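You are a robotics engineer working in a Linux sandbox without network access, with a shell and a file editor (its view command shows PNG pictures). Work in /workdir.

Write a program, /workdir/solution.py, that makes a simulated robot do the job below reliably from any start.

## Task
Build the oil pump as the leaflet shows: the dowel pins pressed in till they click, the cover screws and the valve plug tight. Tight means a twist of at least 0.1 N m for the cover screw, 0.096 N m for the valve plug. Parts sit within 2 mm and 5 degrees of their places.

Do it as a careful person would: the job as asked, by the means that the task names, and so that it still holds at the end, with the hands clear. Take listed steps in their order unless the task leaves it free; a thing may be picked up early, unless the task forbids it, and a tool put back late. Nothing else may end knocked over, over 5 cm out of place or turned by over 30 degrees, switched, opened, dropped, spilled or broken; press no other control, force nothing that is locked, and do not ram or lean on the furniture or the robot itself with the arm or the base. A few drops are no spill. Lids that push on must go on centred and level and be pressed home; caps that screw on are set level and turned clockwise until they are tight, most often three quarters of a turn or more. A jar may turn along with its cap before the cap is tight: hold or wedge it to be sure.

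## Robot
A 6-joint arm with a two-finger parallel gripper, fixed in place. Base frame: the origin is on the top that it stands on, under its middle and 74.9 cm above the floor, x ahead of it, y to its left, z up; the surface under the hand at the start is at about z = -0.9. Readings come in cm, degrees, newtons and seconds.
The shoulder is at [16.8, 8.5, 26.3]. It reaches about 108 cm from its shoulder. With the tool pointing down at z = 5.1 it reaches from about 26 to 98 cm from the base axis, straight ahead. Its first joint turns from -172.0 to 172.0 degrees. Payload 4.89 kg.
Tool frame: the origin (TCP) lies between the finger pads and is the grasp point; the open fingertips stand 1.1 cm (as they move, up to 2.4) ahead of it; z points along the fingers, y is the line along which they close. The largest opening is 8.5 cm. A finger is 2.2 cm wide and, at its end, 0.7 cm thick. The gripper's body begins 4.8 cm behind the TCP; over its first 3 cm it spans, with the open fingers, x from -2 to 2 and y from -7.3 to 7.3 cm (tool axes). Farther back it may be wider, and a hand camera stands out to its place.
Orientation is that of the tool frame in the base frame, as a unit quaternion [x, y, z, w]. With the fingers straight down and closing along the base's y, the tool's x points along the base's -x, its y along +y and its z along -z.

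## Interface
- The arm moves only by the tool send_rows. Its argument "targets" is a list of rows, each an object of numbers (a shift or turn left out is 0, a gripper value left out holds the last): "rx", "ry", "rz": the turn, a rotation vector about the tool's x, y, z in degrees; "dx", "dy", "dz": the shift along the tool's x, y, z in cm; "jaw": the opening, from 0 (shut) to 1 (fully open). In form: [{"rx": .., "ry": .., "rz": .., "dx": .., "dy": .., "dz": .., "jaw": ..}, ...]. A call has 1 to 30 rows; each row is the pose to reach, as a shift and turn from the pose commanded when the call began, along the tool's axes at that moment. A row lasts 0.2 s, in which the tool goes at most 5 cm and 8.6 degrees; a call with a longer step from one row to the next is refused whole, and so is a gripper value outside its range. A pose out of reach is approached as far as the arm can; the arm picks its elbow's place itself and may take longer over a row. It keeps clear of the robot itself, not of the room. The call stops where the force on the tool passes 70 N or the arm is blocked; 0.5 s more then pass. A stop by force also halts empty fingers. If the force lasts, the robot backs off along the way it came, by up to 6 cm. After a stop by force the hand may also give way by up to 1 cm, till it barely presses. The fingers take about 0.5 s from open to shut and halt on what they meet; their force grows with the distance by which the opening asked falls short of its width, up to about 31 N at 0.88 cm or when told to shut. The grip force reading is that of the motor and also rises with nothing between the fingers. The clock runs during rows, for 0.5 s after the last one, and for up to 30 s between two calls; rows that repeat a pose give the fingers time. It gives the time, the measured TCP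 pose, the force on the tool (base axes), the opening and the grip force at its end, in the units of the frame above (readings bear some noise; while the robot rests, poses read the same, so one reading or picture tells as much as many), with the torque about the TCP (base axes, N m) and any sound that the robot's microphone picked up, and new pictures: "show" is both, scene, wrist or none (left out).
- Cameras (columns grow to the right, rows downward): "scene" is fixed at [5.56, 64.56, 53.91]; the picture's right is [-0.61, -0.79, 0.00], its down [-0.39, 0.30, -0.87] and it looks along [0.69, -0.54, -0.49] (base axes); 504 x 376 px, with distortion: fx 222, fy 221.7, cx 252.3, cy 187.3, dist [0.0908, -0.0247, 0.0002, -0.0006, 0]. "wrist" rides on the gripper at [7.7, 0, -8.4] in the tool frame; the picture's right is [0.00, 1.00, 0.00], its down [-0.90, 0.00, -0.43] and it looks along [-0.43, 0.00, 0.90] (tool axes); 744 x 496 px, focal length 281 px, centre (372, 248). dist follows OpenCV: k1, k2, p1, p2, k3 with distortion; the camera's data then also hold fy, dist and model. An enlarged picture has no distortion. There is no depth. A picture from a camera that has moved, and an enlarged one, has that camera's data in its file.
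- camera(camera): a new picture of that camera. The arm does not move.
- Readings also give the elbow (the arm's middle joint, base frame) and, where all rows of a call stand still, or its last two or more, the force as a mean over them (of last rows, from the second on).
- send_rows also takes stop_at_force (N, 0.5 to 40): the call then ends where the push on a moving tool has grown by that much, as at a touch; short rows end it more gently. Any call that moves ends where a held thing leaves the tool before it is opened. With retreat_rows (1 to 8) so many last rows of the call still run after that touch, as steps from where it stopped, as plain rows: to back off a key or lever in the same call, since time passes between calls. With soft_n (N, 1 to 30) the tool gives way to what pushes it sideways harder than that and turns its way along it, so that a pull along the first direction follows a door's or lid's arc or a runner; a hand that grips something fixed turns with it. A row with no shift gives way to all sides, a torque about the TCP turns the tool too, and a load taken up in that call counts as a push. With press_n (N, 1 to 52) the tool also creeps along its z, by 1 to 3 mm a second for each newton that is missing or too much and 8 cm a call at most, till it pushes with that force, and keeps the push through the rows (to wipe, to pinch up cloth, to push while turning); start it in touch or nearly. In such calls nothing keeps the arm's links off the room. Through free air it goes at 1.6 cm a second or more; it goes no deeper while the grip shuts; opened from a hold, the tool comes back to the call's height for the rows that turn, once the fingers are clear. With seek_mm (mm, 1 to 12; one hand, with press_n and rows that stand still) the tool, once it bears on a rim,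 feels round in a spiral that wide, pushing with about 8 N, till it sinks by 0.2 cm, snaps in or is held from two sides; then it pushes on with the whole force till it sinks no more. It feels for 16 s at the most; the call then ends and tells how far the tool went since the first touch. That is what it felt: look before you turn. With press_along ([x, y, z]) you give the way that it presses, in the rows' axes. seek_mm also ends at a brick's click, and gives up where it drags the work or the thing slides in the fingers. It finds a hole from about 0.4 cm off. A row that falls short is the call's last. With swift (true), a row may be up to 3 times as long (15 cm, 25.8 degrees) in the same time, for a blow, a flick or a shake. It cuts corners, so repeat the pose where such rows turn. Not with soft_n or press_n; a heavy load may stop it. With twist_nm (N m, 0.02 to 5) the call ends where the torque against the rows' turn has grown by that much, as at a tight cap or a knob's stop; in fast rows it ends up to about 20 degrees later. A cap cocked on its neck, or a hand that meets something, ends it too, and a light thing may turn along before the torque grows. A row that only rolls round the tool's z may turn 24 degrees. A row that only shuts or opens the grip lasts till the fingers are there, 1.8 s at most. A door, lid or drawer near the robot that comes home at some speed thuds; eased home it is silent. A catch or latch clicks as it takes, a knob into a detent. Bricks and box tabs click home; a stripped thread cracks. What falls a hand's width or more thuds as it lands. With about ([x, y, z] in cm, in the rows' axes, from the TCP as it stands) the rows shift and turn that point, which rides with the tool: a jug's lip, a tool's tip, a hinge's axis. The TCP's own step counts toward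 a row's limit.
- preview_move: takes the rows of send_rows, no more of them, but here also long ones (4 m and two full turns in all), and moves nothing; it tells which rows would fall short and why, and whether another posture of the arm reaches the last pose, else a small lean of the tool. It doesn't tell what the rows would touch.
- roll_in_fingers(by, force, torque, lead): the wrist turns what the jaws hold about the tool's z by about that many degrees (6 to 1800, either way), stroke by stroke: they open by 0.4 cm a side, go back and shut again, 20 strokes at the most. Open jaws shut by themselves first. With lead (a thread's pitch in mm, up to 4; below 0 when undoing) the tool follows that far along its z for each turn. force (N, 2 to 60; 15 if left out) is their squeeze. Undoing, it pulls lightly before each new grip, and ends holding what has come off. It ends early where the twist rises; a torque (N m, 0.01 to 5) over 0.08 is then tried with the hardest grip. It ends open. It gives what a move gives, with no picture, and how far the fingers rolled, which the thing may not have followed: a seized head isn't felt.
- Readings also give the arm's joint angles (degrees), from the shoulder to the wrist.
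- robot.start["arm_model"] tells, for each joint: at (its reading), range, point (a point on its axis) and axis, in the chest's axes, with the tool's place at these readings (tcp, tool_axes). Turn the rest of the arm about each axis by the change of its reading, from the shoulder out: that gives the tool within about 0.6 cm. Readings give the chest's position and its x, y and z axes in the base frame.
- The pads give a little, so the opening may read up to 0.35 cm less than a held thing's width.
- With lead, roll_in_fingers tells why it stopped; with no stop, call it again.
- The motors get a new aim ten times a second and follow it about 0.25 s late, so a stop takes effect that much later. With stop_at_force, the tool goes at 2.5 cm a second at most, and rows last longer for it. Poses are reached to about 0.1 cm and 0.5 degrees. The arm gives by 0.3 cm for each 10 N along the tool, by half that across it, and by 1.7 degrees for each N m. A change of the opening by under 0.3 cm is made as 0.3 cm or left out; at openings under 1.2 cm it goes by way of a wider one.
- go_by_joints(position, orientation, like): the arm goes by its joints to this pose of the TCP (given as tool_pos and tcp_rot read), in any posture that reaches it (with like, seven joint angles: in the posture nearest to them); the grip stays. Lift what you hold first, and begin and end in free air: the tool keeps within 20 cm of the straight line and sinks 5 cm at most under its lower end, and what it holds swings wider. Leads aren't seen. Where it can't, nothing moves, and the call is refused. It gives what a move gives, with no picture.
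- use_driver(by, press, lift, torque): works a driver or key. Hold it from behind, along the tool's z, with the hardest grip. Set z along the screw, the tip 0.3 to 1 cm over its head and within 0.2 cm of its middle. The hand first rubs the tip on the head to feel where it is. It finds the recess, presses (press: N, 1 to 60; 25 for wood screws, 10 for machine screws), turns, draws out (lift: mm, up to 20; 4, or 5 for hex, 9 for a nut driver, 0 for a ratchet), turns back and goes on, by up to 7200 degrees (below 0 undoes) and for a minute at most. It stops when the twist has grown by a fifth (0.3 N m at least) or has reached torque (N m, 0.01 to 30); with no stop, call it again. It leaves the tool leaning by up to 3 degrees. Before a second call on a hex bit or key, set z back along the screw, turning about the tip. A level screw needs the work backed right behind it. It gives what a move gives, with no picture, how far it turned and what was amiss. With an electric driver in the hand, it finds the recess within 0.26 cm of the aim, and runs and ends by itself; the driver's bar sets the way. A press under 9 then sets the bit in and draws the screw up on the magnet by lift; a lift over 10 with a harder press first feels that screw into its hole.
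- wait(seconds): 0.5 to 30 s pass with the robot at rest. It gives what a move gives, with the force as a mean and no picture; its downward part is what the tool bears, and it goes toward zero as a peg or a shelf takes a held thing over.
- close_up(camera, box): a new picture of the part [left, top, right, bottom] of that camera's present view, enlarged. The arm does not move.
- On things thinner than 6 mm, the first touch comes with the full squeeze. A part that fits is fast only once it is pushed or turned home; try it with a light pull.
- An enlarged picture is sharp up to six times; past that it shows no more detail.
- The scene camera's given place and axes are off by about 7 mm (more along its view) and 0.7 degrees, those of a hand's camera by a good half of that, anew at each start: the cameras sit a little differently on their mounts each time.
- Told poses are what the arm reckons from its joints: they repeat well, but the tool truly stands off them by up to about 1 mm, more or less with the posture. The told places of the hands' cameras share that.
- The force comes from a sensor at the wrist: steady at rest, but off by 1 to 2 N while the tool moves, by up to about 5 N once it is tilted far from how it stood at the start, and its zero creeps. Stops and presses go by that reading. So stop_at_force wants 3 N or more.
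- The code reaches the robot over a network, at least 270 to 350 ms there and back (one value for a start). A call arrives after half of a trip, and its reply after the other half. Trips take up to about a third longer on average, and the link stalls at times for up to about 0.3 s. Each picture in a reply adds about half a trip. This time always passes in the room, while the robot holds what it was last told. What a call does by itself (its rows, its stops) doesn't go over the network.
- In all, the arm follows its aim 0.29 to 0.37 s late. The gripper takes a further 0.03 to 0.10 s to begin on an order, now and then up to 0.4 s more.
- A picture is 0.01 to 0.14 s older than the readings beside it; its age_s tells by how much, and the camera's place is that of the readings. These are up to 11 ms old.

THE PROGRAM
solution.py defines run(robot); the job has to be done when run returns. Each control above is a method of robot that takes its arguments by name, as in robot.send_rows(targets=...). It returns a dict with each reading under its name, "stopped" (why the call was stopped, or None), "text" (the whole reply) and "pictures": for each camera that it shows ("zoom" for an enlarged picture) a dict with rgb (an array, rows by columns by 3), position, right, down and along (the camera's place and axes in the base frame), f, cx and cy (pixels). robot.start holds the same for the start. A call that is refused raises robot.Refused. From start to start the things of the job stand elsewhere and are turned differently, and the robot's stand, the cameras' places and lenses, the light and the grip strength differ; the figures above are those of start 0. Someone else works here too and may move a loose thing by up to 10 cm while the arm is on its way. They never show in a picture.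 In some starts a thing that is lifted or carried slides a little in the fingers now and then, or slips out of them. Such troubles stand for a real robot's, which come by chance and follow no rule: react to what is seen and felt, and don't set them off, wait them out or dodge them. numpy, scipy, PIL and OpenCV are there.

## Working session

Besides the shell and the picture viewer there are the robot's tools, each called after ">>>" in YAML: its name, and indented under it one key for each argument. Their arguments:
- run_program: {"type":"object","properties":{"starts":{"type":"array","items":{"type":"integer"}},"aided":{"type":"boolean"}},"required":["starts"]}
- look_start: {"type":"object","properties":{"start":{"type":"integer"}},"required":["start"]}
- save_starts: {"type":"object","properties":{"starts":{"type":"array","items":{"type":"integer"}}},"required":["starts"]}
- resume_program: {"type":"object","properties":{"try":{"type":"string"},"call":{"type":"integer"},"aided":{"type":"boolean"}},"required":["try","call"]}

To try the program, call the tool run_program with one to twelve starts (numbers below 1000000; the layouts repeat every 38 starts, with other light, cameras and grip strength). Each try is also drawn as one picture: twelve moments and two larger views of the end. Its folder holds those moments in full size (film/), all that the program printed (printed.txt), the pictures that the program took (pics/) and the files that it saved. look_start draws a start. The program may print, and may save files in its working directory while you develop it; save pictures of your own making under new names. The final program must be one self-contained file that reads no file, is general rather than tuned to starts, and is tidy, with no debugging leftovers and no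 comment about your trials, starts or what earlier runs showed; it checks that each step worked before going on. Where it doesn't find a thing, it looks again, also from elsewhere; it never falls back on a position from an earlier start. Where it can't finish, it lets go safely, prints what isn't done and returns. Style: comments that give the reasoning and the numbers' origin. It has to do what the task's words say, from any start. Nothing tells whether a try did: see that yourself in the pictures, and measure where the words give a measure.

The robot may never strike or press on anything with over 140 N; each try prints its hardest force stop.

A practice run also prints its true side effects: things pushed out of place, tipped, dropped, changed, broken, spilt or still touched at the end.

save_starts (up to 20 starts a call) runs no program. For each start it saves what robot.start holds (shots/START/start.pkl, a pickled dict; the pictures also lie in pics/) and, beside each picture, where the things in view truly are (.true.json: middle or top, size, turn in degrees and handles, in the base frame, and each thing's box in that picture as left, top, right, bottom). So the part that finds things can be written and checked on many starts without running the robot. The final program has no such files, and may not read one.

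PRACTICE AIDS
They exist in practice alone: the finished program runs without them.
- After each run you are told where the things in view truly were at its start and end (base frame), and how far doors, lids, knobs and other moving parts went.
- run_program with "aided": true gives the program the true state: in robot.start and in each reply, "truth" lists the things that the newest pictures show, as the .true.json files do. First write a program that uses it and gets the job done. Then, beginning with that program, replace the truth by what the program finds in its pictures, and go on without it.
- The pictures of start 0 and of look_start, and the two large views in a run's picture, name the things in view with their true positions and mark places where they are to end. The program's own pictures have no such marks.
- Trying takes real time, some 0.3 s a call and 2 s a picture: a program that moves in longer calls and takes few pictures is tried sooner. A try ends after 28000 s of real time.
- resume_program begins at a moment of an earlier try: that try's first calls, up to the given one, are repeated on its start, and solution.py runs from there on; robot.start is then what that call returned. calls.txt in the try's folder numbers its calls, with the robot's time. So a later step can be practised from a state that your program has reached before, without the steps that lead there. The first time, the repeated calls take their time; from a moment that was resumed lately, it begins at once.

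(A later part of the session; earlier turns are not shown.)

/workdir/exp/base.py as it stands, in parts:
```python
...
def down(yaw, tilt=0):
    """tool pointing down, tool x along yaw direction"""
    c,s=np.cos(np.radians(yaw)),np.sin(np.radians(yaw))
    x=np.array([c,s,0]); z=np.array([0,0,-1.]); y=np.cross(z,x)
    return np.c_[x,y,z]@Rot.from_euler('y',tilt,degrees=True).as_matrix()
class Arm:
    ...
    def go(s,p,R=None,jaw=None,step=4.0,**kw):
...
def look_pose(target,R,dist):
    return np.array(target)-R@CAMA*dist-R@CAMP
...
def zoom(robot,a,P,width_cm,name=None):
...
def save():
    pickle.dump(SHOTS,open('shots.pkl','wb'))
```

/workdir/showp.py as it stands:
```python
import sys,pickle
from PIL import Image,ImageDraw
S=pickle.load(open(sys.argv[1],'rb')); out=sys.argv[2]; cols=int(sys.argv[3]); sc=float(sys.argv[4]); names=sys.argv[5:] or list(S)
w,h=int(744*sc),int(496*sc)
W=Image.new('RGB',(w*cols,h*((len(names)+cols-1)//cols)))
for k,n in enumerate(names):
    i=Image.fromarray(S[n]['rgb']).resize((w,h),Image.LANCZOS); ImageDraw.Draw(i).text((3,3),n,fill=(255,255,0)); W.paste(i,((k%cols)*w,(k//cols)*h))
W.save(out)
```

>>> run_program:
  starts: [23,31,1,2,3,61]
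  aided: true

```text
start 23: the program ran to its end; ended at 18 s after 7 calls; force stops 0; side effects: none; picture: runs/007_start23/film.png
truly, at the start (base frame, cm): outer rotor middle [81.2, -26.1, 4.0], turned 156.0 degrees; inner rotor middle [88.8, -20.7, 2.8], turned 110.0 degrees; pump cover middle [60.3, -26.5, 1.4], turned 26.0 degrees; relief plunger middle [59.8, -6.1, 1.8], turned -52.0 degrees; relief spring middle [63.6, 12.6, 1.0], turned -139.0 degrees; dowel pin middle [60.7, 14.7, 0.4], turned -65.0 degrees; cover screw middle [38.9, 0.7, 0.4], turned -158.0 degrees; cover screw middle [55.0, 19.9, 0.4], turned 135.0 degrees; cover screw middle [36.1, 20.6, 0.4], turned 64.0 degrees; stubby screwdriver middle [49.2, -15.4, 5.6], turned -171.0 degrees; leaflet middle [41.4, -38.5, 13.2], turned 137.0 degrees; screwdriver stand middle [49.5, -15.3, 2.1], turned 94.0 degrees; screw block middle [50.2, 10.2, 0.8], turned 130.0 degrees
truly, at the end (base frame, cm): outer rotor middle [81.2, -26.1, 4.0], turned 156.0 degrees; inner rotor middle [88.8, -20.7, 2.8], turned 110.0 degrees; pump cover middle [60.3, -26.5, 1.4], turned 26.0 degrees; leaflet middle [41.4, -38.5, 13.2], turned 137.0 degrees; stubby screwdriver middle [49.2, -15.4, 5.6], turned -171.0 degrees; screwdriver stand middle [49.5, -15.3, 2.1], turned 94.0 degrees
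{'name': 'leaflet', 'centre': [41.4, -38.5, 13.2], 'size': [42.0, 19.3, 26.5], 'yaw': 137.0, 'tilt': 0, 'foot_top_z': [0.0, 26.5]}
[-47.1, 3.9, 0.0, 97.0, 102.0, 105.1, 85.8]

start 31: the program ran to its end; ended at 18 s after 7 calls; force stops 0; side effects: none; picture: runs/007_start31/film.png
truly, at the start (base frame, cm): outer rotor middle [81.6, -7.3, 3.2], turned 144.0 degrees; inner rotor middle [54.3, -4.7, 2.0], turned 98.0 degrees; pump cover middle [64.3, -12.0, 0.6], turned -18.0 degrees; relief plunger middle [48.4, -10.6, 0.2], turned 149.0 degrees; relief spring middle [62.2, 24.8, 0.2], turned 0.0 degrees; dowel pin middle [67.0, 12.3, -0.4], turned -100.0 degrees; dowel pin middle [55.8, -8.9, -0.4], turned -70.0 degrees; cover screw middle [47.4, 6.6, -0.4], turned -89.0 degrees; cover screw middle [53.5, 26.4, -0.4], turned 132.0 degrees; valve plug middle [65.7, 17.3, 0.2], turned -51.0 degrees; stubby screwdriver middle [36.6, 3.1, 4.8], turned -134.0 degrees; leaflet middle [42.1, -26.9, 12.4], turned 142.0 degrees; screwdriver stand middle [36.9, 3.3, 1.3], turned 131.0 degrees; rotor block middle [79.5, -4.1, 0.6], turned 124.0 degrees; screw block middle [44.3, 18.7, 0.0], turned 140.0 degrees
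truly, at the end (base frame, cm): outer rotor middle [81.6, -7.3, 3.2], turned 144.0 degrees; inner rotor middle [54.3, -4.7, 2.0], turned 98.0 degrees; pump cover middle [64.3, -12.0, 0.6], turned -18.0 degrees; relief plunger middle [48.4, -10.6, 0.2], turned 149.0 degrees; leaflet middle [42.1, -26.9, 12.4], turned 142.0 degrees; stubby screwdriver middle [36.6, 3.1, 4.8], turned -134.0 degrees; screwdriver stand middle [36.9, 3.3, 1.3], turned 131.0 degrees
{'name': 'leaflet', 'centre': [42.1, -26.9, 12.4], 'size': [42.0, 19.3, 26.5], 'yaw': 142.0, 'tilt': 0, 'foot_top_z': [-0.8, 25.7]}
[-36.4, -4.0, 0.0, 105.7, 101.3, 105.0, 92.0]

start 1: the program crashed; ended at 17 s after 6 calls; force stops 0; side effects: none; picture: runs/007_start1/film.png
truly, at the start (base frame, cm): outer rotor middle [81.2, -27.8, 3.3], turned 161.0 degrees; inner rotor middle [51.0, -21.8, 2.1], turned -93.0 degrees; pump cover middle [67.2, -39.0, 0.7], turned -143.0 degrees; relief plunger middle [32.6, -4.0, 0.2], turned 143.0 degrees; relief spring middle [44.2, -18.4, 0.3], turned -158.0 degrees; dowel pin middle [33.3, 1.0, -0.4], turned 140.0 degrees; dowel pin middle [47.8, 24.9, -0.4], turned 95.0 degrees; cover screw middle [58.8, 3.7, -0.4], turned 138.0 degrees; valve plug middle [62.7, 19.0, 0.3], turned -118.0 degrees; screw block middle [44.9, 7.9, 0.1], turned 132.0 degrees; stubby screwdriver middle [39.7, -9.0, 4.8], turned -124.0 degrees; screwdriver stand middle [39.9, -8.7, 1.3], turned 141.0 degrees
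truly, at the end (base frame, cm): outer rotor middle [81.2, -27.8, 3.3], turned 161.0 degrees; inner rotor middle [51.0, -21.8, 2.1], turned -93.0 degrees; pump cover middle [67.2, -39.0, 0.7], turned -143.0 degrees; relief plunger middle [32.6, -4.0, 0.2], turned 143.0 degrees; relief spring middle [44.2, -18.4, 0.3], turned -158.0 degrees; dowel pin middle [47.8, 24.9, -0.4], turned 95.0 degrees; cover screw middle [25.7, 13.4, -0.4], turned -91.0 degrees
Traceback (most recent call last):
  File "solution.py", line 63, in run
    L=min(L,key=lambda t:np.hypot(*t['centre'][:2])); print(L)
ValueError: min() iterable argument is empty

start 2: the program ran to its end; ended at 18 s after 7 calls; force stops 0; side effects: none; picture: runs/007_start2/film.png
truly, at the start (base frame, cm): outer rotor middle [32.3, -25.1, 3.4], turned 33.0 degrees; inner rotor middle [58.5, 3.5, 2.2], turned 35.0 degrees; pump cover middle [39.8, -7.7, 0.8], turned -112.0 degrees; relief plunger middle [62.8, -28.0, 0.4], turned -37.0 degrees; relief spring middle [62.9, -23.3, 0.4], turned -93.0 degrees; dowel pin middle [69.2, -25.8, -0.2], turned -69.0 degrees; dowel pin middle [90.2, -22.2, -0.2], turned -133.0 degrees; cover screw middle [78.3, -0.8, -0.2], turned -36.0 degrees; cover screw middle [57.0, -23.2, -0.2], turned 138.0 degrees; valve plug middle [95.4, -8.9, 0.4], turned -81.0 degrees; rotor block middle [36.1, -24.2, 0.8], turned 13.0 degrees
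truly, at the end (base frame, cm): outer rotor middle [32.3, -25.1, 3.4], turned 33.0 degrees; inner rotor middle [58.5, 3.5, 2.2], turned 35.0 degrees; pump cover middle [39.8, -7.7, 0.8], turned -112.0 degrees; valve plug middle [95.4, -8.9, 0.4], turned -81.0 degrees; leaflet middle [62.9, 24.8, 12.6], turned 16.0 degrees; stubby screwdriver middle [69.7, 4.1, 5.0], turned 99.0 degrees; screwdriver stand middle [69.8, 3.7, 1.5], turned 4.0 degrees
{'name': 'leaflet', 'centre': [62.9, 24.8, 12.6], 'size': [42.0, 19.3, 26.5], 'yaw': 16.0, 'tilt': 0, 'foot_top_z': [-0.6, 25.9]}
[-1.7, 15.8, 0.0, 82.3, 93.1, 75.6, -108.0]

start 3: the program crashed; ended at 23 s after 6 calls; force stops 0; side effects: none; picture: runs/007_start3/film.png
truly, at the start (base frame, cm): outer rotor middle [38.9, -10.0, 3.1], turned -26.0 degrees; inner rotor middle [47.4, -8.2, 1.9], turned -45.0 degrees; pump cover middle [57.6, -12.0, 0.5], turned 38.0 degrees; relief plunger middle [43.5, -36.1, 0.0], turned -63.0 degrees; relief spring middle [83.5, -46.5, 0.1], turned 103.0 degrees; dowel pin middle [82.0, -42.5, -0.6], turned 19.0 degrees; cover screw middle [64.6, -54.7, -0.6], turned 126.0 degrees; cover screw middle [61.8, -64.9, -0.6], turned -133.0 degrees; cover screw middle [54.2, -39.2, -0.6], turned -94.0 degrees; valve plug middle [65.7, -50.6, 0.1], turned -117.0 degrees; screw block middle [70.0, -43.8, -0.1], turned -48.0 degrees; rotor block middle [41.5, -12.7, 0.5], turned -46.0 degrees
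truly, at the end (base frame, cm): outer rotor middle [38.9, -10.0, 3.1], turned -26.0 degrees; inner rotor middle [47.4, -8.2, 1.9], turned -45.0 degrees; pump cover middle [57.6, -12.0, 0.5], turned 38.0 degrees; relief plunger middle [43.5, -36.1, 0.0], turned -63.0 degrees; relief spring middle [83.5, -46.5, 0.1], turned 103.0 degrees; dowel pin middle [82.0, -42.5, -0.6], turned 19.0 degrees; cover screw middle [54.2, -39.2, -0.6], turned -94.0 degrees; valve plug middle [65.7, -50.6, 0.1], turned -117.0 degrees
Traceback (most recent call last):
  File "solution.py", line 63, in run
    L=min(L,key=lambda t:np.hypot(*t['centre'][:2])); print(L)
ValueError: min() iterable argument is empty

start 61: the program ran to its end; ended at 18 s after 7 calls; force stops 0; side effects: none; picture: runs/007_start61/film.png
truly, at the start (base frame, cm): outer rotor middle [81.2, -26.1, 3.4], turned 156.0 degrees; inner rotor middle [88.8, -20.7, 2.2], turned 110.0 degrees; pump cover middle [60.3, -26.5, 0.7], turned 26.0 degrees; relief plunger middle [59.8, -6.1, 1.1], turned -52.0 degrees; relief spring middle [63.6, 12.6, 0.3], turned -139.0 degrees; dowel pin middle [60.7, 14.7, -0.3], turned -65.0 degrees; cover screw middle [38.9, 0.7, -0.3], turned -158.0 degrees; cover screw middle [55.0, 19.9, -0.3], turned 135.0 degrees; cover screw middle [36.1, 20.6, -0.3], turned 64.0 degrees; stubby screwdriver middle [49.2, -15.4, 4.9], turned -171.0 degrees; leaflet middle [41.4, -38.6, 12.5], turned 137.0 degrees; screwdriver stand middle [49.5, -15.4, 1.4], turned 94.0 degrees
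truly, at the end (base frame, cm): outer rotor middle [81.2, -26.1, 3.4], turned 156.0 degrees; inner rotor middle [88.8, -20.7, 2.2], turned 110.0 degrees; pump cover middle [60.3, -26.5, 0.7], turned 26.0 degrees; leaflet middle [41.4, -38.6, 12.5], turned 137.0 degrees; stubby screwdriver middle [49.2, -15.4, 4.9], turned -171.0 degrees; screwdriver stand middle [49.5, -15.4, 1.4], turned 94.0 degrees
{'name': 'leaflet', 'centre': [41.4, -38.6, 12.5], 'size': [42.0, 19.3, 26.5], 'yaw': 137.0, 'tilt': 0, 'foot_top_z': [-0.7, 25.8]}
[-47.2, 4.1, 0.0, 97.8, 103.0, 105.0, 85.6]
```

```bash
cd /workdir; cat > showk.py <<'E'
import sys,pickle,glob
from PIL import Image,ImageDraw
out=sys.argv[1]; cols=int(sys.argv[2]); sc=float(sys.argv[3]); rot=int(sys.argv[4]); keys=sys.argv[5].split(','); ims=[]
for f in sys.argv[6:]:
    try: S=pickle.load(open(f+'/shots.pkl','rb'))
    except Exception as e: continue
    for k in keys:
        if k in S: ims.append((f+' '+k,S[k]['rgb']))
w,h=int(744*sc),int(496*sc)
W=Image.new('RGB',(w*cols,h*((len(ims)+cols-1)//cols)))
for k,(n,r) in enumerate(ims):
    i=Image.fromarray(r).rotate(rot).resize((w,h),Image.LANCZOS); ImageDraw.Draw(i).text((3,3),n,fill=(255,255,0)); W.paste(i,((k%cols)*w,(k//cols)*h))
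W.save(out)
E
python3 showk.py pics/m.png 2 1 180 leaf runs/007_*
```

```text
(no output)
```

View /workdir/pics/m.png

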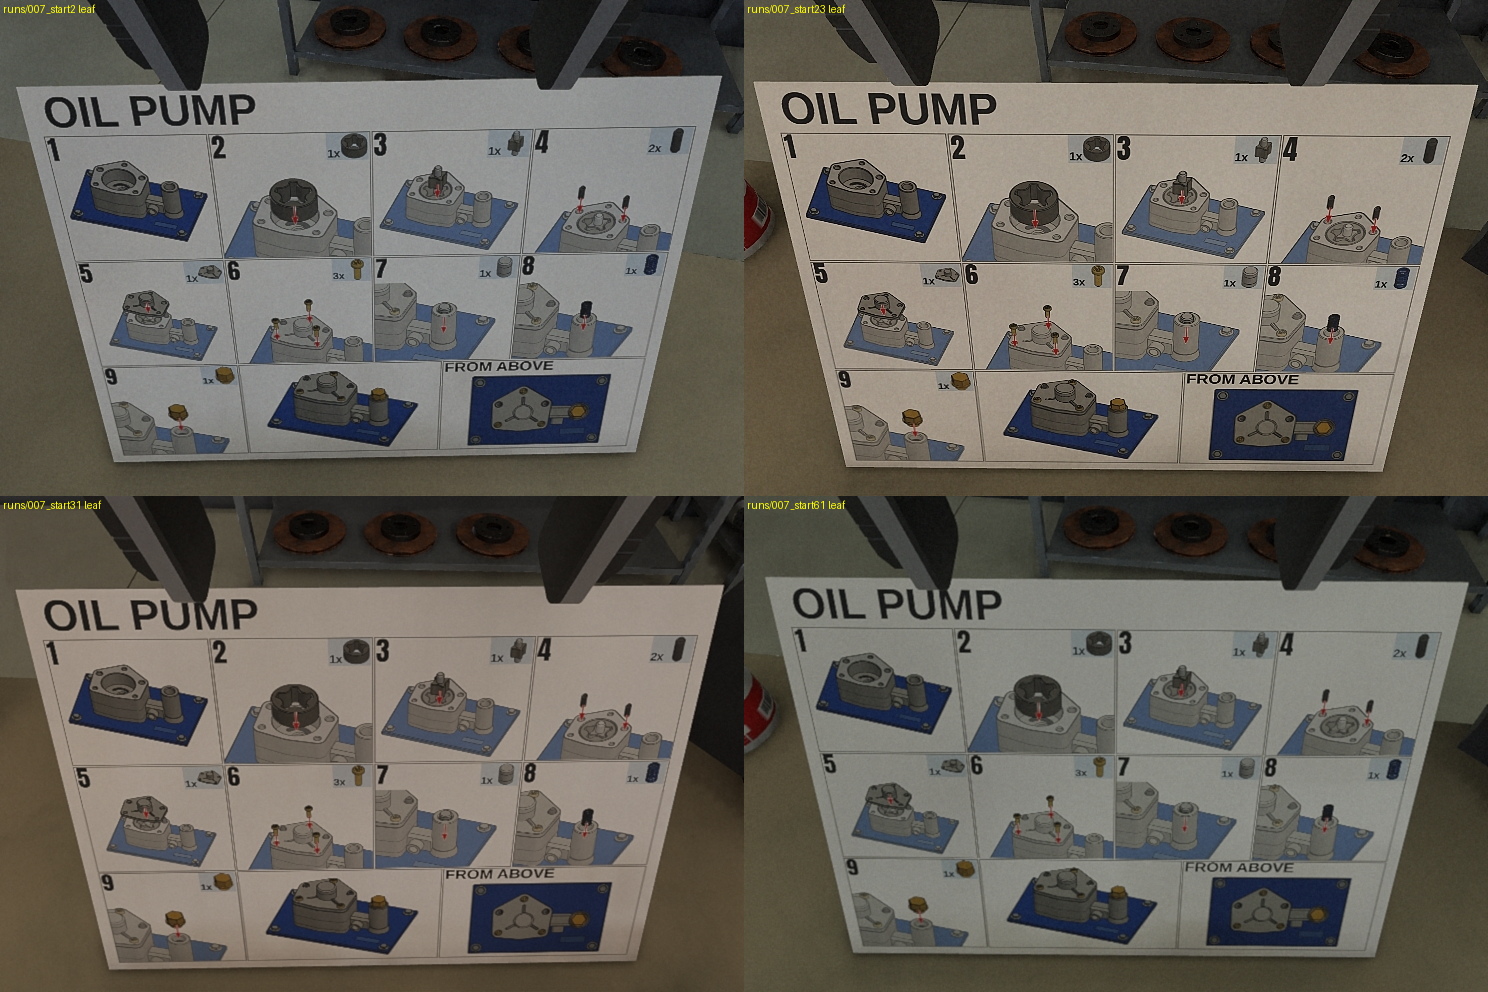

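```bash
mkdir -p /workdir/src /workdir/dev; cd /workdir; cat > dev/meas.py <<'E'
"""offline shape measuring helpers"""
import numpy as np, cv2, pickle
from scipy.spatial.transform import Rotation as Rot
from scipy.optimize import least_squares
from scipy.ndimage import gaussian_filter1d
np.set_printoptions(precision=3,suppress=True,linewidth=160)
def cam(pic,m):
    A=np.c_[pic['right'],pic['down'],pic['along']]
    return pic['position']+A@m[3:6], A@Rot.from_rotvec(np.radians(m[:3])).as_matrix()
def proj(pic,m,P):
    C,A=cam(pic,m); d=(np.asarray(P,float)-C)@A
    f=pic['f']*(1+(m[6] if len(m)>6 else 0))
    return np.stack([pic['cx']-.5+f*d[...,0]/d[...,2],pic['cy']-.5+f*d[...,1]/d[...,2]],-1)
def back(pic,m,uv,z):
    C,A=cam(pic,m); uv=np.asarray(uv,float)
    d=np.stack([(uv[...,0]+.5-pic['cx'])/pic['f'],(uv[...,1]+.5-pic['cy'])/pic['f'],np.ones(uv.shape[:-1])],-1)@A.T
    return C+d*((z-C[2])/d[...,2])[...,None]
def tri(obs,m):
    r=least_squares(lambda X:np.concatenate([proj(p,m,X)-uv for p,uv in obs]),back(obs[0][0],m,obs[0][1],0))
    return r.x,np.abs(r.fun).max()
def rz(a): return Rot.from_euler('z',a,degrees=True).as_matrix()
def circ(x,y,z,r,n=40):
    t=np.linspace(0,2*np.pi,n,endpoint=False)
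    return np.c_[x+r*np.cos(t),y+r*np.sin(t),np.full(n,z)],np.c_[-np.sin(t),np.cos(t),0*t]
def search(pic,m,P,T,K):
    uv=proj(pic,m,P); t=proj(pic,m,P+1e-3*T)-uv; t/=np.linalg.norm(t,axis=1)[:,None]; n=np.c_[-t[:,1],t[:,0]]
    s=np.arange(-K-3,K+3.01,.5); im=pic['rgb'].astype(np.float32); pr=0
    for k in (-2,-1,0,1,2):
        q=(uv[:,None]+s[None,:,None]*n[:,None]+k*t[:,None]).astype(np.float32); pr=pr+cv2.remap(im,q[...,0],q[...,1],cv2.INTER_LINEAR,borderMode=cv2.BORDER_REPLICATE)/5
    g=np.linalg.norm(gaussian_filter1d(pr,2,axis=1,order=1),axis=2)*2
    pk=(g>=np.roll(g,1,1))&(g>np.roll(g,-1,1))&(np.abs(s)<=K)
    sc=pk*g/(g+4)*np.exp(-s**2/(2*(K*.7)**2)); i=sc.argmax(1).clip(1,len(s)-2); r=np.arange(len(i))
    a,b,c=g[r,i-1],g[r,i],g[r,i+1]; off=s[i]+.25*(a-c)/np.minimum(a-2*b+c,-1e-6)
    ok=(sc[r,i]>0)&(b>1.5)&(uv[:,0]>5)&(uv[:,0]<738)&(uv[:,1]>5)&(uv[:,1]<490)
    return uv+off.clip(-K,K)[:,None]*n,n,ok*b/(b+4)
def fit(pics,model,x0,Ks=(8,5,3,2,2),prior=None):
    """model(x,pic)->(mount,P,T)"""
    x=np.array(x0,float)
    for K in Ks:
        obs=[search(p,*model(x,p),K) for p in pics]
        def res(x):
            out=[]
            for p,(q,n,w) in zip(pics,obs):
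                m,P,T=model(x,p); out.append(((proj(p,m,P)-q)*n).sum(1)*w)
            if prior is not None: out.append(prior(x))
            return np.concatenate(out)
        r=least_squares(res,x,loss='soft_l1',f_scale=.4); x=r.x
    print('rms',np.sqrt(np.mean(r.fun**2)),'med',np.median(np.abs(r.fun[r.fun!=0])))
    return x
def draw(pics,model,x,out,cols=2):
    ims=[]
    for p in pics:
        m,P,T=model(x,p); im=(255*(p['rgb']/255.)**.7).astype(np.uint8)
        for u in proj(p,m,P):
            if 0<=u[0]<743 and 0<=u[1]<495: im[int(round(u[1])),int(round(u[0]))]=(255,0,0); cv2.circle(im,(int(u[0]*16),int(u[1]*16)),12,(255,0,0),-1,cv2.LINE_AA,4)
        ims.append(im)
    while len(ims)%cols: ims.append(0*im)
    cv2.imwrite(out,np.vstack([np.hstack(ims[i:i+cols]) for i in range(0,len(ims),cols)])[...,::-1])
E
cat > dev/m1.py <<'E'
from meas import *
S=pickle.load(open('/workdir/runs/005_start0/shots.pkl','rb'))
obs={'pump0':{0:(371,51),3:(569,34),1:(681,179),2:(446,377),4:(322,241)},'pump1':{0:(202,144),4:(327,296),2:(510,289)},
'pump2':{0:(511,139),4:(341,249),3:(669,245),2:(351,404),1:(642,402)},'pump3':{0:(200,380),3:(51,263),4:(370,310),1:(65,85),2:(397,141)},'pump4':{2:(219,205),4:(394,270),0:(423,437),1:(113,445)}}
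def res(x):
    H=x[6:].reshape(5,3)
    A=np.array([[0,-.9027,-.4302],[1,0,0],[0,-.4302,.9027]])
    return np.concatenate([proj(S[k],x[:6],H[i])-uv for k in obs for i,uv in obs[k].items()]+[[(A@x[3:6])[2]*1]])
r=least_squares(res,np.r_[np.zeros(6),np.tile([58,-12,5],5)]); print(r.x[:6],r.x[6:].reshape(5,3),np.abs(r.fun).max())
H=r.x[6:].reshape(5,3); yaw=np.degrees(np.arctan2(*(H[3]-H[4])[1::-1])); c=H[0]-rz(yaw)@[0,3.7,0]
print(yaw,(H-c)@rz(yaw))
names='ay sx sy dx dy rs rd rp px rs2 rd2 rp2 cs cd cp'.split()
def model(x,p):
    ay,sx,sy,dx,dy,rs,rd,rp,px,rs2,rd2,rp2,cs,cd,cp=x[11:]
    L=[circ(0,ay,0,rs),circ(sx,sy,0,rs),circ(-sx,sy,0,rs),circ(dx,dy,0,rd),circ(-dx,dy,0,rd),circ(px,0,0,rp,120),circ(px,0,-cp,rp2,120),
       circ(0,ay,-cs,rs2),circ(sx,sy,-cs,rs2),circ(-sx,sy,-cs,rs2),circ(dx,dy,-cd,rd2),circ(-dx,dy,-cd,rd2)]
    P=np.vstack([l[0] for l in L]);T=np.vstack([l[1] for l in L]); R=rz(x[10])
    return x[:7],P@R.T+x[7:10],T@R.T
Q=(H-c)@rz(yaw)
pics=[S[k] for k in obs]
e=(back(S['pump0'],r.x[:6],[[362,195],[625,195],[493,64],[493,327],[296,241],[348,241],[349,51],[393,51]],c[2])-c)@rz(yaw); print(e)
sh=e[:4,1].mean(); c=c+rz(yaw)@[0,sh,0]; Q=(H-c)@rz(yaw)
rp=np.linalg.norm(e[0]-e[1])/2; rd=np.linalg.norm(e[4]-e[5])/2; rs=np.linalg.norm(e[6]-e[7])/2
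x=np.r_[r.x[:6],0,c,yaw,Q[0,1],Q[1,0],Q[1,1],Q[3,0],Q[3,1],rs,rd,rp,0,rs-.12,rd-.12,rp-.12,.12,.12,.12]
x=fit(pics,model,x,(4,3,2,2,2)); print(x[:11]); print({n:round(float(v),3) for n,v in zip(names,x[11:])})
draw(pics[:4],model,x,'/workdir/pics/m.png'); np.save('/workdir/dev/x0.npy',x)
E
cd dev; python3 m1.py
```

```text
[ 0.265  0.142 -0.135  0.276 -0.048  0.578] [[ 54.892 -13.202   5.085]
 [ 57.422  -6.989   5.094]
 [ 61.429 -11.705   5.084]
 [ 54.525  -9.281   5.105]
 [ 58.731 -14.202   5.041]] 1.8677730437412947
130.51754091626 [[-0.     3.7    0.   ]
 [ 3.08  -2.261  0.008]
 [-3.109 -2.242 -0.001]
 [ 3.219  1.431  0.019]
 [-3.255  1.431 -0.045]]
[[-2.029  1.638 -0.   ]
 [ 1.985 -1.775 -0.   ]
 [ 1.67   1.937 -0.   ]
 [-1.743 -2.074 -0.   ]
 [-3.631  1.793 -0.   ]
 [-2.839  1.118 -0.   ]
 [-0.359  4.002 -0.   ]
 [ 0.312  3.432 -0.   ]]
rms 0.4488915642507705 med 0.3068657209278911
[  0.401  -0.099   0.265   0.378   0.017  -0.024  -0.004  57.76  -10.662   5.165 129.951]
{'ay': 3.895, 'sx': 3.19, 'sy': -2.234, 'dx': 3.343, 'dy': 1.559, 'rs': 0.43, 'rd': 0.544, 'rp': 2.703, 'px': -0.0, 'rs2': 0.319, 'rd2': 0.431, 'rp2': 2.594, 'cs': 0.122, 'cd': 0.11, 'cp': 0.115}
```

View /workdir/pics/m.png

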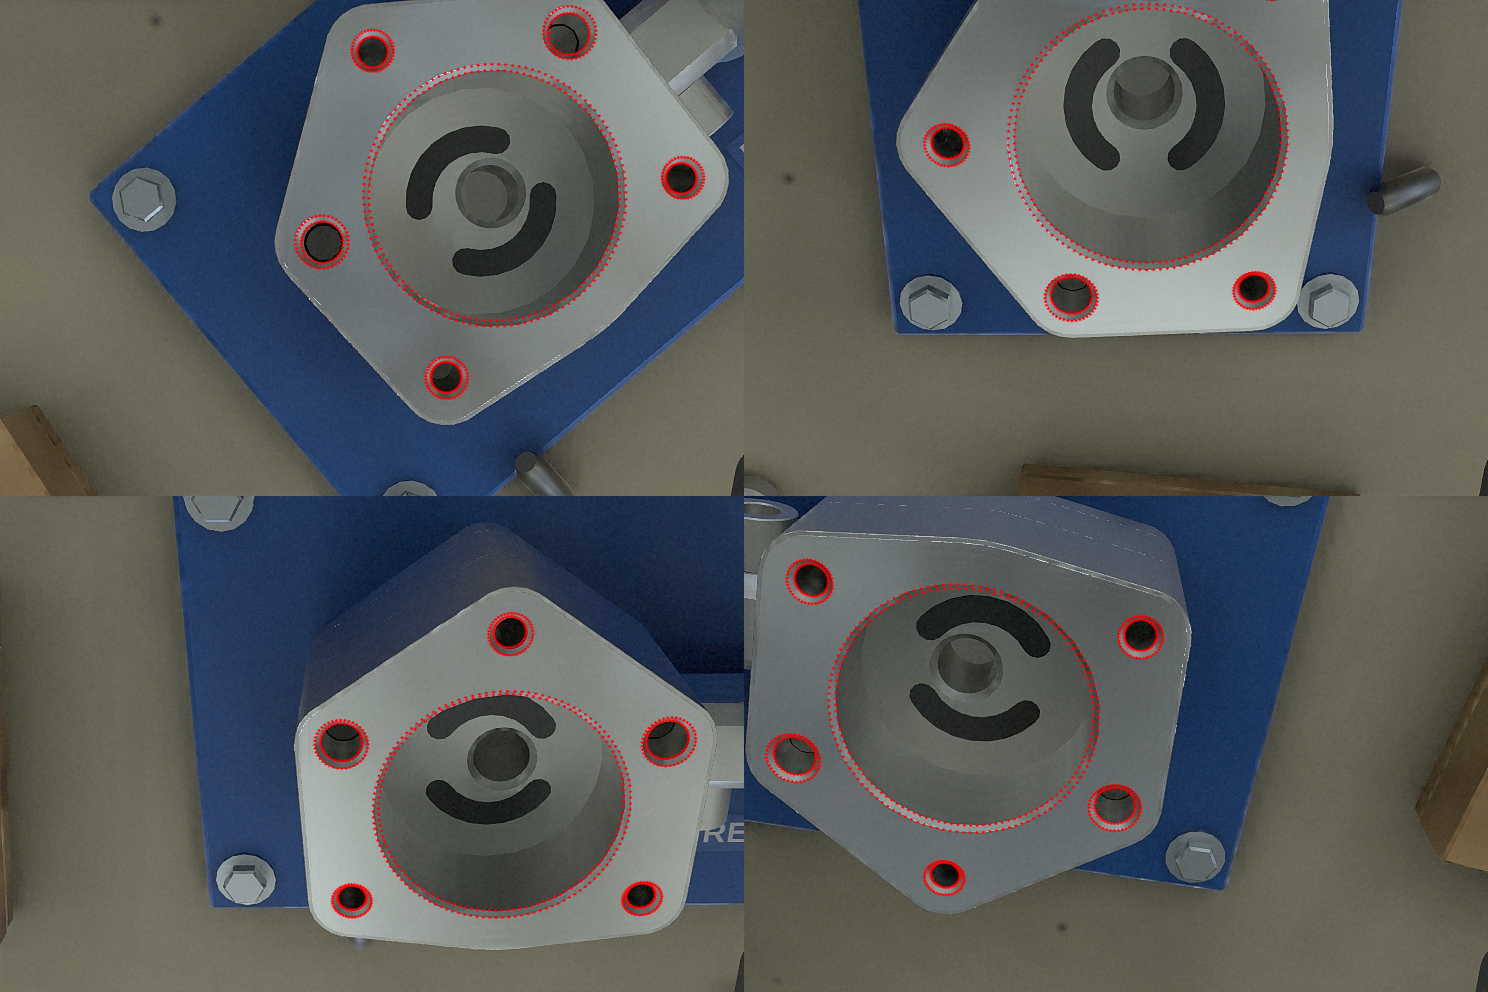

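```bash
cd /workdir; cat > exp/e5.py <<'E'
def run(robot):
    a=Arm(robot)
    def shot(n,P,yaw,tilt,dist,w,zmin):
        R=down(yaw,tilt); p=look_pose(P,R,dist)
        while p[2]<zmin: p=p-R@CAMA*.5
        a.go(a.p+[0,0,max(0,16-a.p[2])]); a.go([p[0],p[1],max(16,p[2])],R)
        o=a.go(p,R); print(n,o['stopped'],np.round(a.p-p,2),o['joint angles'])
        zoom(robot,a,P,w,n)
    a.go([50,-10,34])
    c=np.array([57.76,-10.66,-.9]); Rp=Rot.from_euler('z',130,degrees=True).as_matrix()
    for k,(yaw,tilt) in enumerate([(220,25.5),(220,0),(130,0),(60,0),(290,0)]):
        if k==4: a.go(a.p,down(180))
        shot(f'pump{k}',c+Rp@[2.5,0,3],yaw,tilt,24,22,14)
        zoom(robot,a,c+Rp@[8,0,6],6,f'tower{k}')
        zoom(robot,a,c+Rp@[0,0,6],13,f'top{k}')
    a.go(a.p,down(180))
    shot('pumpS',c+Rp@[2.5,0,3],50,-40,24,22,8)
    for n,P,vs,w in [('dw',[60.7,2.5,-.5],[(45,25.5,16,6),(45,-30,16,5),(135,-20,16,5)],5),
                   ('PG',[53.3,16.6,.2],[(60,25.5,16,6),(60,-45,16,5),(130,-45,16,5)],5),
                   ('sc',[55.8,28.5,-.5],[(130,25.5,16,6),(130,-45,16,5),(60,-45,16,5)],5),
                   ('PL',[30.5,8.3,.1],[(130,0,18,8),(100,-45,18,6)],5),
                   ('SP',[40.3,1.8,.2],[(130,25.5,22,14),(120,-35,18,8)],5),
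                   ('SB',[42.2,9.2,.8],[(220,25.5,24,14),(60,-10,24,14),(130,0,24,14)],23),
                   ('ST',[33.6,-3.4,5],[(130,25.5,24,18),(70,-45,24,10),(130,-45,24,10)],20),
                   ('IR',[46.1,-8,2],[(180,25.5,22,15),(260,-40,22,10),(285,-45,22,9)],10),
                   ('CV',[58,-32.4,.6],[(180,25.5,20,10),(60,-45,22,9),(270,-45,20,6)],14),
                   ('OR',[73.5,-28.9,3.2],[(180,25.5,18,10),(60,-45,18,8),(270,-45,18,8)],9),
                   ('RB',[71.4,-25.8,1],[(213,25.5,24,12),(60,-20,24,12),(130,0,24,12)],22)]:
        for k,(yaw,tilt,d,zm) in enumerate(vs):
            a.go(a.p+[0,0,max(0,18-a.p[2])]); a.go(a.p,down(170))
            shot(f'{n}{k}',P,yaw,tilt,d,w,zm)
    save()
E
cat exp/base.py exp/e5.py > solution.py
```

```text
(no output)
```

>>> run_program:
  starts: [0]
  aided: true

```text
start 0: the program ran to its end; ended at 395 s after 223 calls; force stops 0; side effects: none; picture: runs/008_start0/film.png
truly, at the start (base frame, cm): outer rotor middle [73.5, -28.9, 3.2], turned 143.0 degrees; inner rotor middle [46.1, -8.0, 2.0], turned -86.0 degrees; pump cover middle [58.0, -32.4, 0.6], turned 138.0 degrees; relief plunger middle [30.5, 8.3, 0.1], turned -161.0 degrees; relief spring middle [40.3, 1.8, 0.2], turned 131.0 degrees; dowel pin middle [60.7, 2.5, -0.5], turned -45.0 degrees; cover screw middle [55.8, 28.5, -0.5], turned 174.0 degrees; cover screw middle [31.1, 21.6, -0.5], turned -179.0 degrees; cover screw middle [28.3, 19.6, -0.5], turned 87.0 degrees; valve plug middle [53.3, 16.6, 0.2], turned -84.0 degrees; leaflet middle [32.8, -36.0, 12.4], turned 143.0 degrees; stubby screwdriver middle [33.5, -3.5, 4.7], turned -123.0 degrees; screwdriver stand middle [33.7, -3.2, 1.2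], turned 142.0 degrees
truly, at the end (base frame, cm): outer rotor middle [73.5, -28.9, 3.2], turned 143.0 degrees; inner rotor middle [46.1, -8.0, 2.0], turned -86.0 degrees; pump cover middle [58.0, -32.4, 0.6], turned 138.0 degrees; relief plunger middle [30.5, 8.3, 0.1], turned -161.0 degrees; relief spring middle [40.3, 1.8, 0.2], turned 131.0 degrees; valve plug middle [53.3, 16.6, 0.2], turned -84.0 degrees; rotor block middle [71.4, -25.8, 0.6], turned 123.0 degrees; leaflet middle [32.7, -36.0, 12.4], turned 143.0 degrees; stubby screwdriver middle [33.5, -3.5, 4.7], turned -123.0 degrees; screwdriver stand middle [33.7, -3.2, 1.2], turned 142.0 degrees
02  0.02  0.04] [-22.0, 16.5, 0.0, 118.0, 134.7, 90.2, 98.1]
pump4 None [ 0.01 -0.    0.01] [-27.2, 17.1, 0.0, 117.2, 134.2, 90.1, -137.1]
pumpS None [ 0.03 -0.05  0.  ] [-1.9, 40.2, 0.0, 89.4, 102.3, 120.3, 135.4]
dw0 None [-0.06 -0.05 -0.05] [-26.3, 29.1, 0.0, 131.6, 169.3, 66.0, 110.4]
dw1 None [ 0.05  0.03 -0.01] [-0.6, 41.7, 0.0, 94.3, 113.9, 110.9, 138.6]
dw2 None [-0.06 -0.04  0.01] [-4.8, 32.8, 0.0, 125.8, 174.2, 103.2, 38.3]
PG0 None [-0.13  0.02  0.04] [-12.7, 25.5, 0.0, 139.5, 172.9, 65.7, 109.0]
PG1 None [-0.03  0.05  0.03] [19.5, 45.7, 0.0, 89.4, 97.5, 117.3, 148.9]
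PG2 None [ 0.04 -0.03 -0.02] [27.2, 40.9, 0.0, 128.0, 181.3, 133.7, 72.0]
sc0 None [ 0.03 -0.01  0.04] [4.3, 35.9, 0.0, 104.3, 125.2, 69.4, 51.9]
sc1 None [-0.09 -0.   -0.04] [39.1, 43.3, 0.0, 110.8, 154.8, 134.9, 88.9]
sc2 None [ 0.03 -0.03  0.05] [28.4, 57.2, 0.0, 64.7, 81.5, 112.1, 156.5]
PL0 None [-0.04 -0.13  2.95] [-12.3, -14.9, 0.0, 159.1, 144.1, 90.1, 37.5]
PL1 None [-0.04  0.1  -0.02] [37.0, 23.2, 0.0, 142.3, 140.7, 128.8, 126.0]
SP0 None [0.06 0.   0.05] [-29.2, 7.6, 0.0, 128.4, 111.8, 81.0, 19.0]
SP1 None [ 0.04 -0.01  0.03] [14.4, 23.4, 0.0, 154.6, 188.4, 123.5, 71.2]
SB0 None [ 0.03 -0.06 -0.04] [5.6, 15.0, 0.0, 119.5, 113.1, 104.2, -31.9]
SB1 None [-0.   -0.    0.02] [5.8, 8.9, 0.0, 129.2, 132.0, 98.2, 126.3]
SB2 None [ 0.02 -0.01  0.07] [-3.7, -1.2, 0.0, 142.1, 140.6, 89.9, 46.3]
ST0 None [0.03 0.   0.08] [-40.7, -4.1, 0.0, 132.6, 103.5, 86.5, 8.4]
ST1 None [ 0.01  0.   -0.06] [14.2, 15.9, 0.0, 130.6, 116.7, 125.8, 133.7]
ST2 None [6.79 1.19 4.76] [-7.4, -25.6, 0.0, 159.1, 149.0, 98.5, 15.9]
IR0 None [0.09 0.06 0.03] [-22.6, 19.0, 0.0, 111.6, 107.0, 99.5, -20.7]
IR1 None [ 0.02  0.01 -0.04] [-58.5, 21.3, 0.0, 123.4, 112.7, 64.9, -145.6]
IR2 None [ 0.01 -0.   -0.02] [-49.1, 32.7, 0.0, 105.5, 96.2, 72.2, -161.3]
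CV0 None [-0.04 -0.01  0.02] [-36.8, 44.2, 0.0, 78.4, 101.7, 104.8, -34.0]
CV1 None [ 0.06 -0.05 -0.02] [-16.0, 44.2, 0.0, 91.8, 122.2, 133.3, 109.5]
CV2 None [ 0.   -0.04 -0.01] [-57.6, 55.0, 0.0, 66.2, 81.1, 68.0, -156.1]
OR0 None [ 0.04 -0.06 -0.  ] [-28.6, 63.1, 0.0, 40.9, 81.5, 101.6, -26.4]
OR1 None [-0.05 -0.   -0.11] [-16.4, 57.1, 0.0, 66.0, 109.7, 133.4, 108.9]
OR2 None [-0.03 -0.05 -0.06] [-46.5, 65.4, 0.0, 43.0, 72.4, 61.0, -146.1]
RB0 None [-0.04 -0.04  0.06] [-23.2, 49.3, 0.0, 63.9, 98.4, 110.9, -53.3]
RB1 None [-0.03 -0.03 -0.04] [-20.3, 44.3, 0.0, 77.6, 118.2, 109.5, 100.5]
RB2 None [-0.01 -0.05  0.  ] [-31.8, 35.4, 0.0, 89.5, 124.8, 90.2, 18.5]
```

```bash
cd /workdir; cat > dev/m2.py <<'E'
from meas import *
S=pickle.load(open('/workdir/runs/008_start0/shots.pkl','rb'))
S0=pickle.load(open('/workdir/runs/005_start0/shots.pkl','rb'))
x0=np.load('/workdir/dev/x0.npy')
def pol(r,a): return r*np.cos(np.radians(a)),r*np.sin(np.radians(a))
def model(x,p):
    L=[circ(0,0,0,2.71,120),circ(0,0,-.12,2.59,120)]
    for a in(90,215,325): L+=[circ(*pol(3.9,a),0,.43),circ(*pol(3.9,a),-.12,.315)]
    for a in(25,155): L+=[circ(*pol(3.7,a),0,.545),circ(*pol(3.7,a),-.12,.43)]
    P=np.vstack([l[0] for l in L]);T=np.vstack([l[1] for l in L]); R=rz(x[9])
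    return x[:6],P@R.T+x[6:9],T@R.T
x=fit([S[f'top{k}'] for k in range(5)]+[S0[f'pump{k}'] for k in range(5)],model,np.r_[x0[:6],x0[7:11]],(4,3,2,2)); print(x)
m=x[:6]
def rect(p,o,ex,ey,xr,yr,s,gam=.6,step=.5):
    X,Y=np.meshgrid(np.arange(xr[0],xr[1],1/s),np.arange(yr[1],yr[0],-1/s))
    uv=proj(p,m,o+X[...,None]*ex+Y[...,None]*ey).astype(np.float32); im=cv2.remap(p['rgb'],uv[...,0],uv[...,1],cv2.INTER_CUBIC)
    im=(255*(im/255.)**gam).astype(np.uint8)
    for a in np.arange(np.ceil(xr[0]),xr[1],step):
        for b in np.arange(np.ceil(yr[0]),yr[1],step):
            c=(int(round((a-xr[0])*s)),int(round((yr[1]-b)*s)))
            if a%1==0 and b%1==0: cv2.circle(im,c,2 if a==0 or b==0 else 1,(255,0,0),-1)
            elif 0<=c[0]<im.shape[1] and 0<=c[1]<im.shape[0]: im[c[1],c[0]]=(0,255,255)
    return im
if __name__=='__main__':
    R=rz(x[9]); c=x[6:9]
    a=rect(S['pump0'],c,R[:,0],R[:,1],(-7,13),(-7,7),70); b=rect(S['pump0'],c-[0,0,5.2],R[:,0],R[:,1],(-7,13),(-7,7),70)
    cv2.imwrite('/workdir/pics/m.png',np.vstack([a,b])[...,::-1])
E
cd dev; python3 m2.py; cd ..; F=runs/008_start0/shots.pkl; python3 showp.py $F pics/m2.png 2 1 tower0 tower1 tower2 tower3 pumpS pump1; python3 showp.py $F pics/m3.png 2 1 PG1 PL1 SP1 IR1 CV1 OR1 ST1 sc1
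```

```text
rms 0.6592805617482568 med 0.4207665839323389
[  0.713  -0.191   0.25    0.414   0.138  -0.109  57.762 -10.666   5.173 129.974]
```

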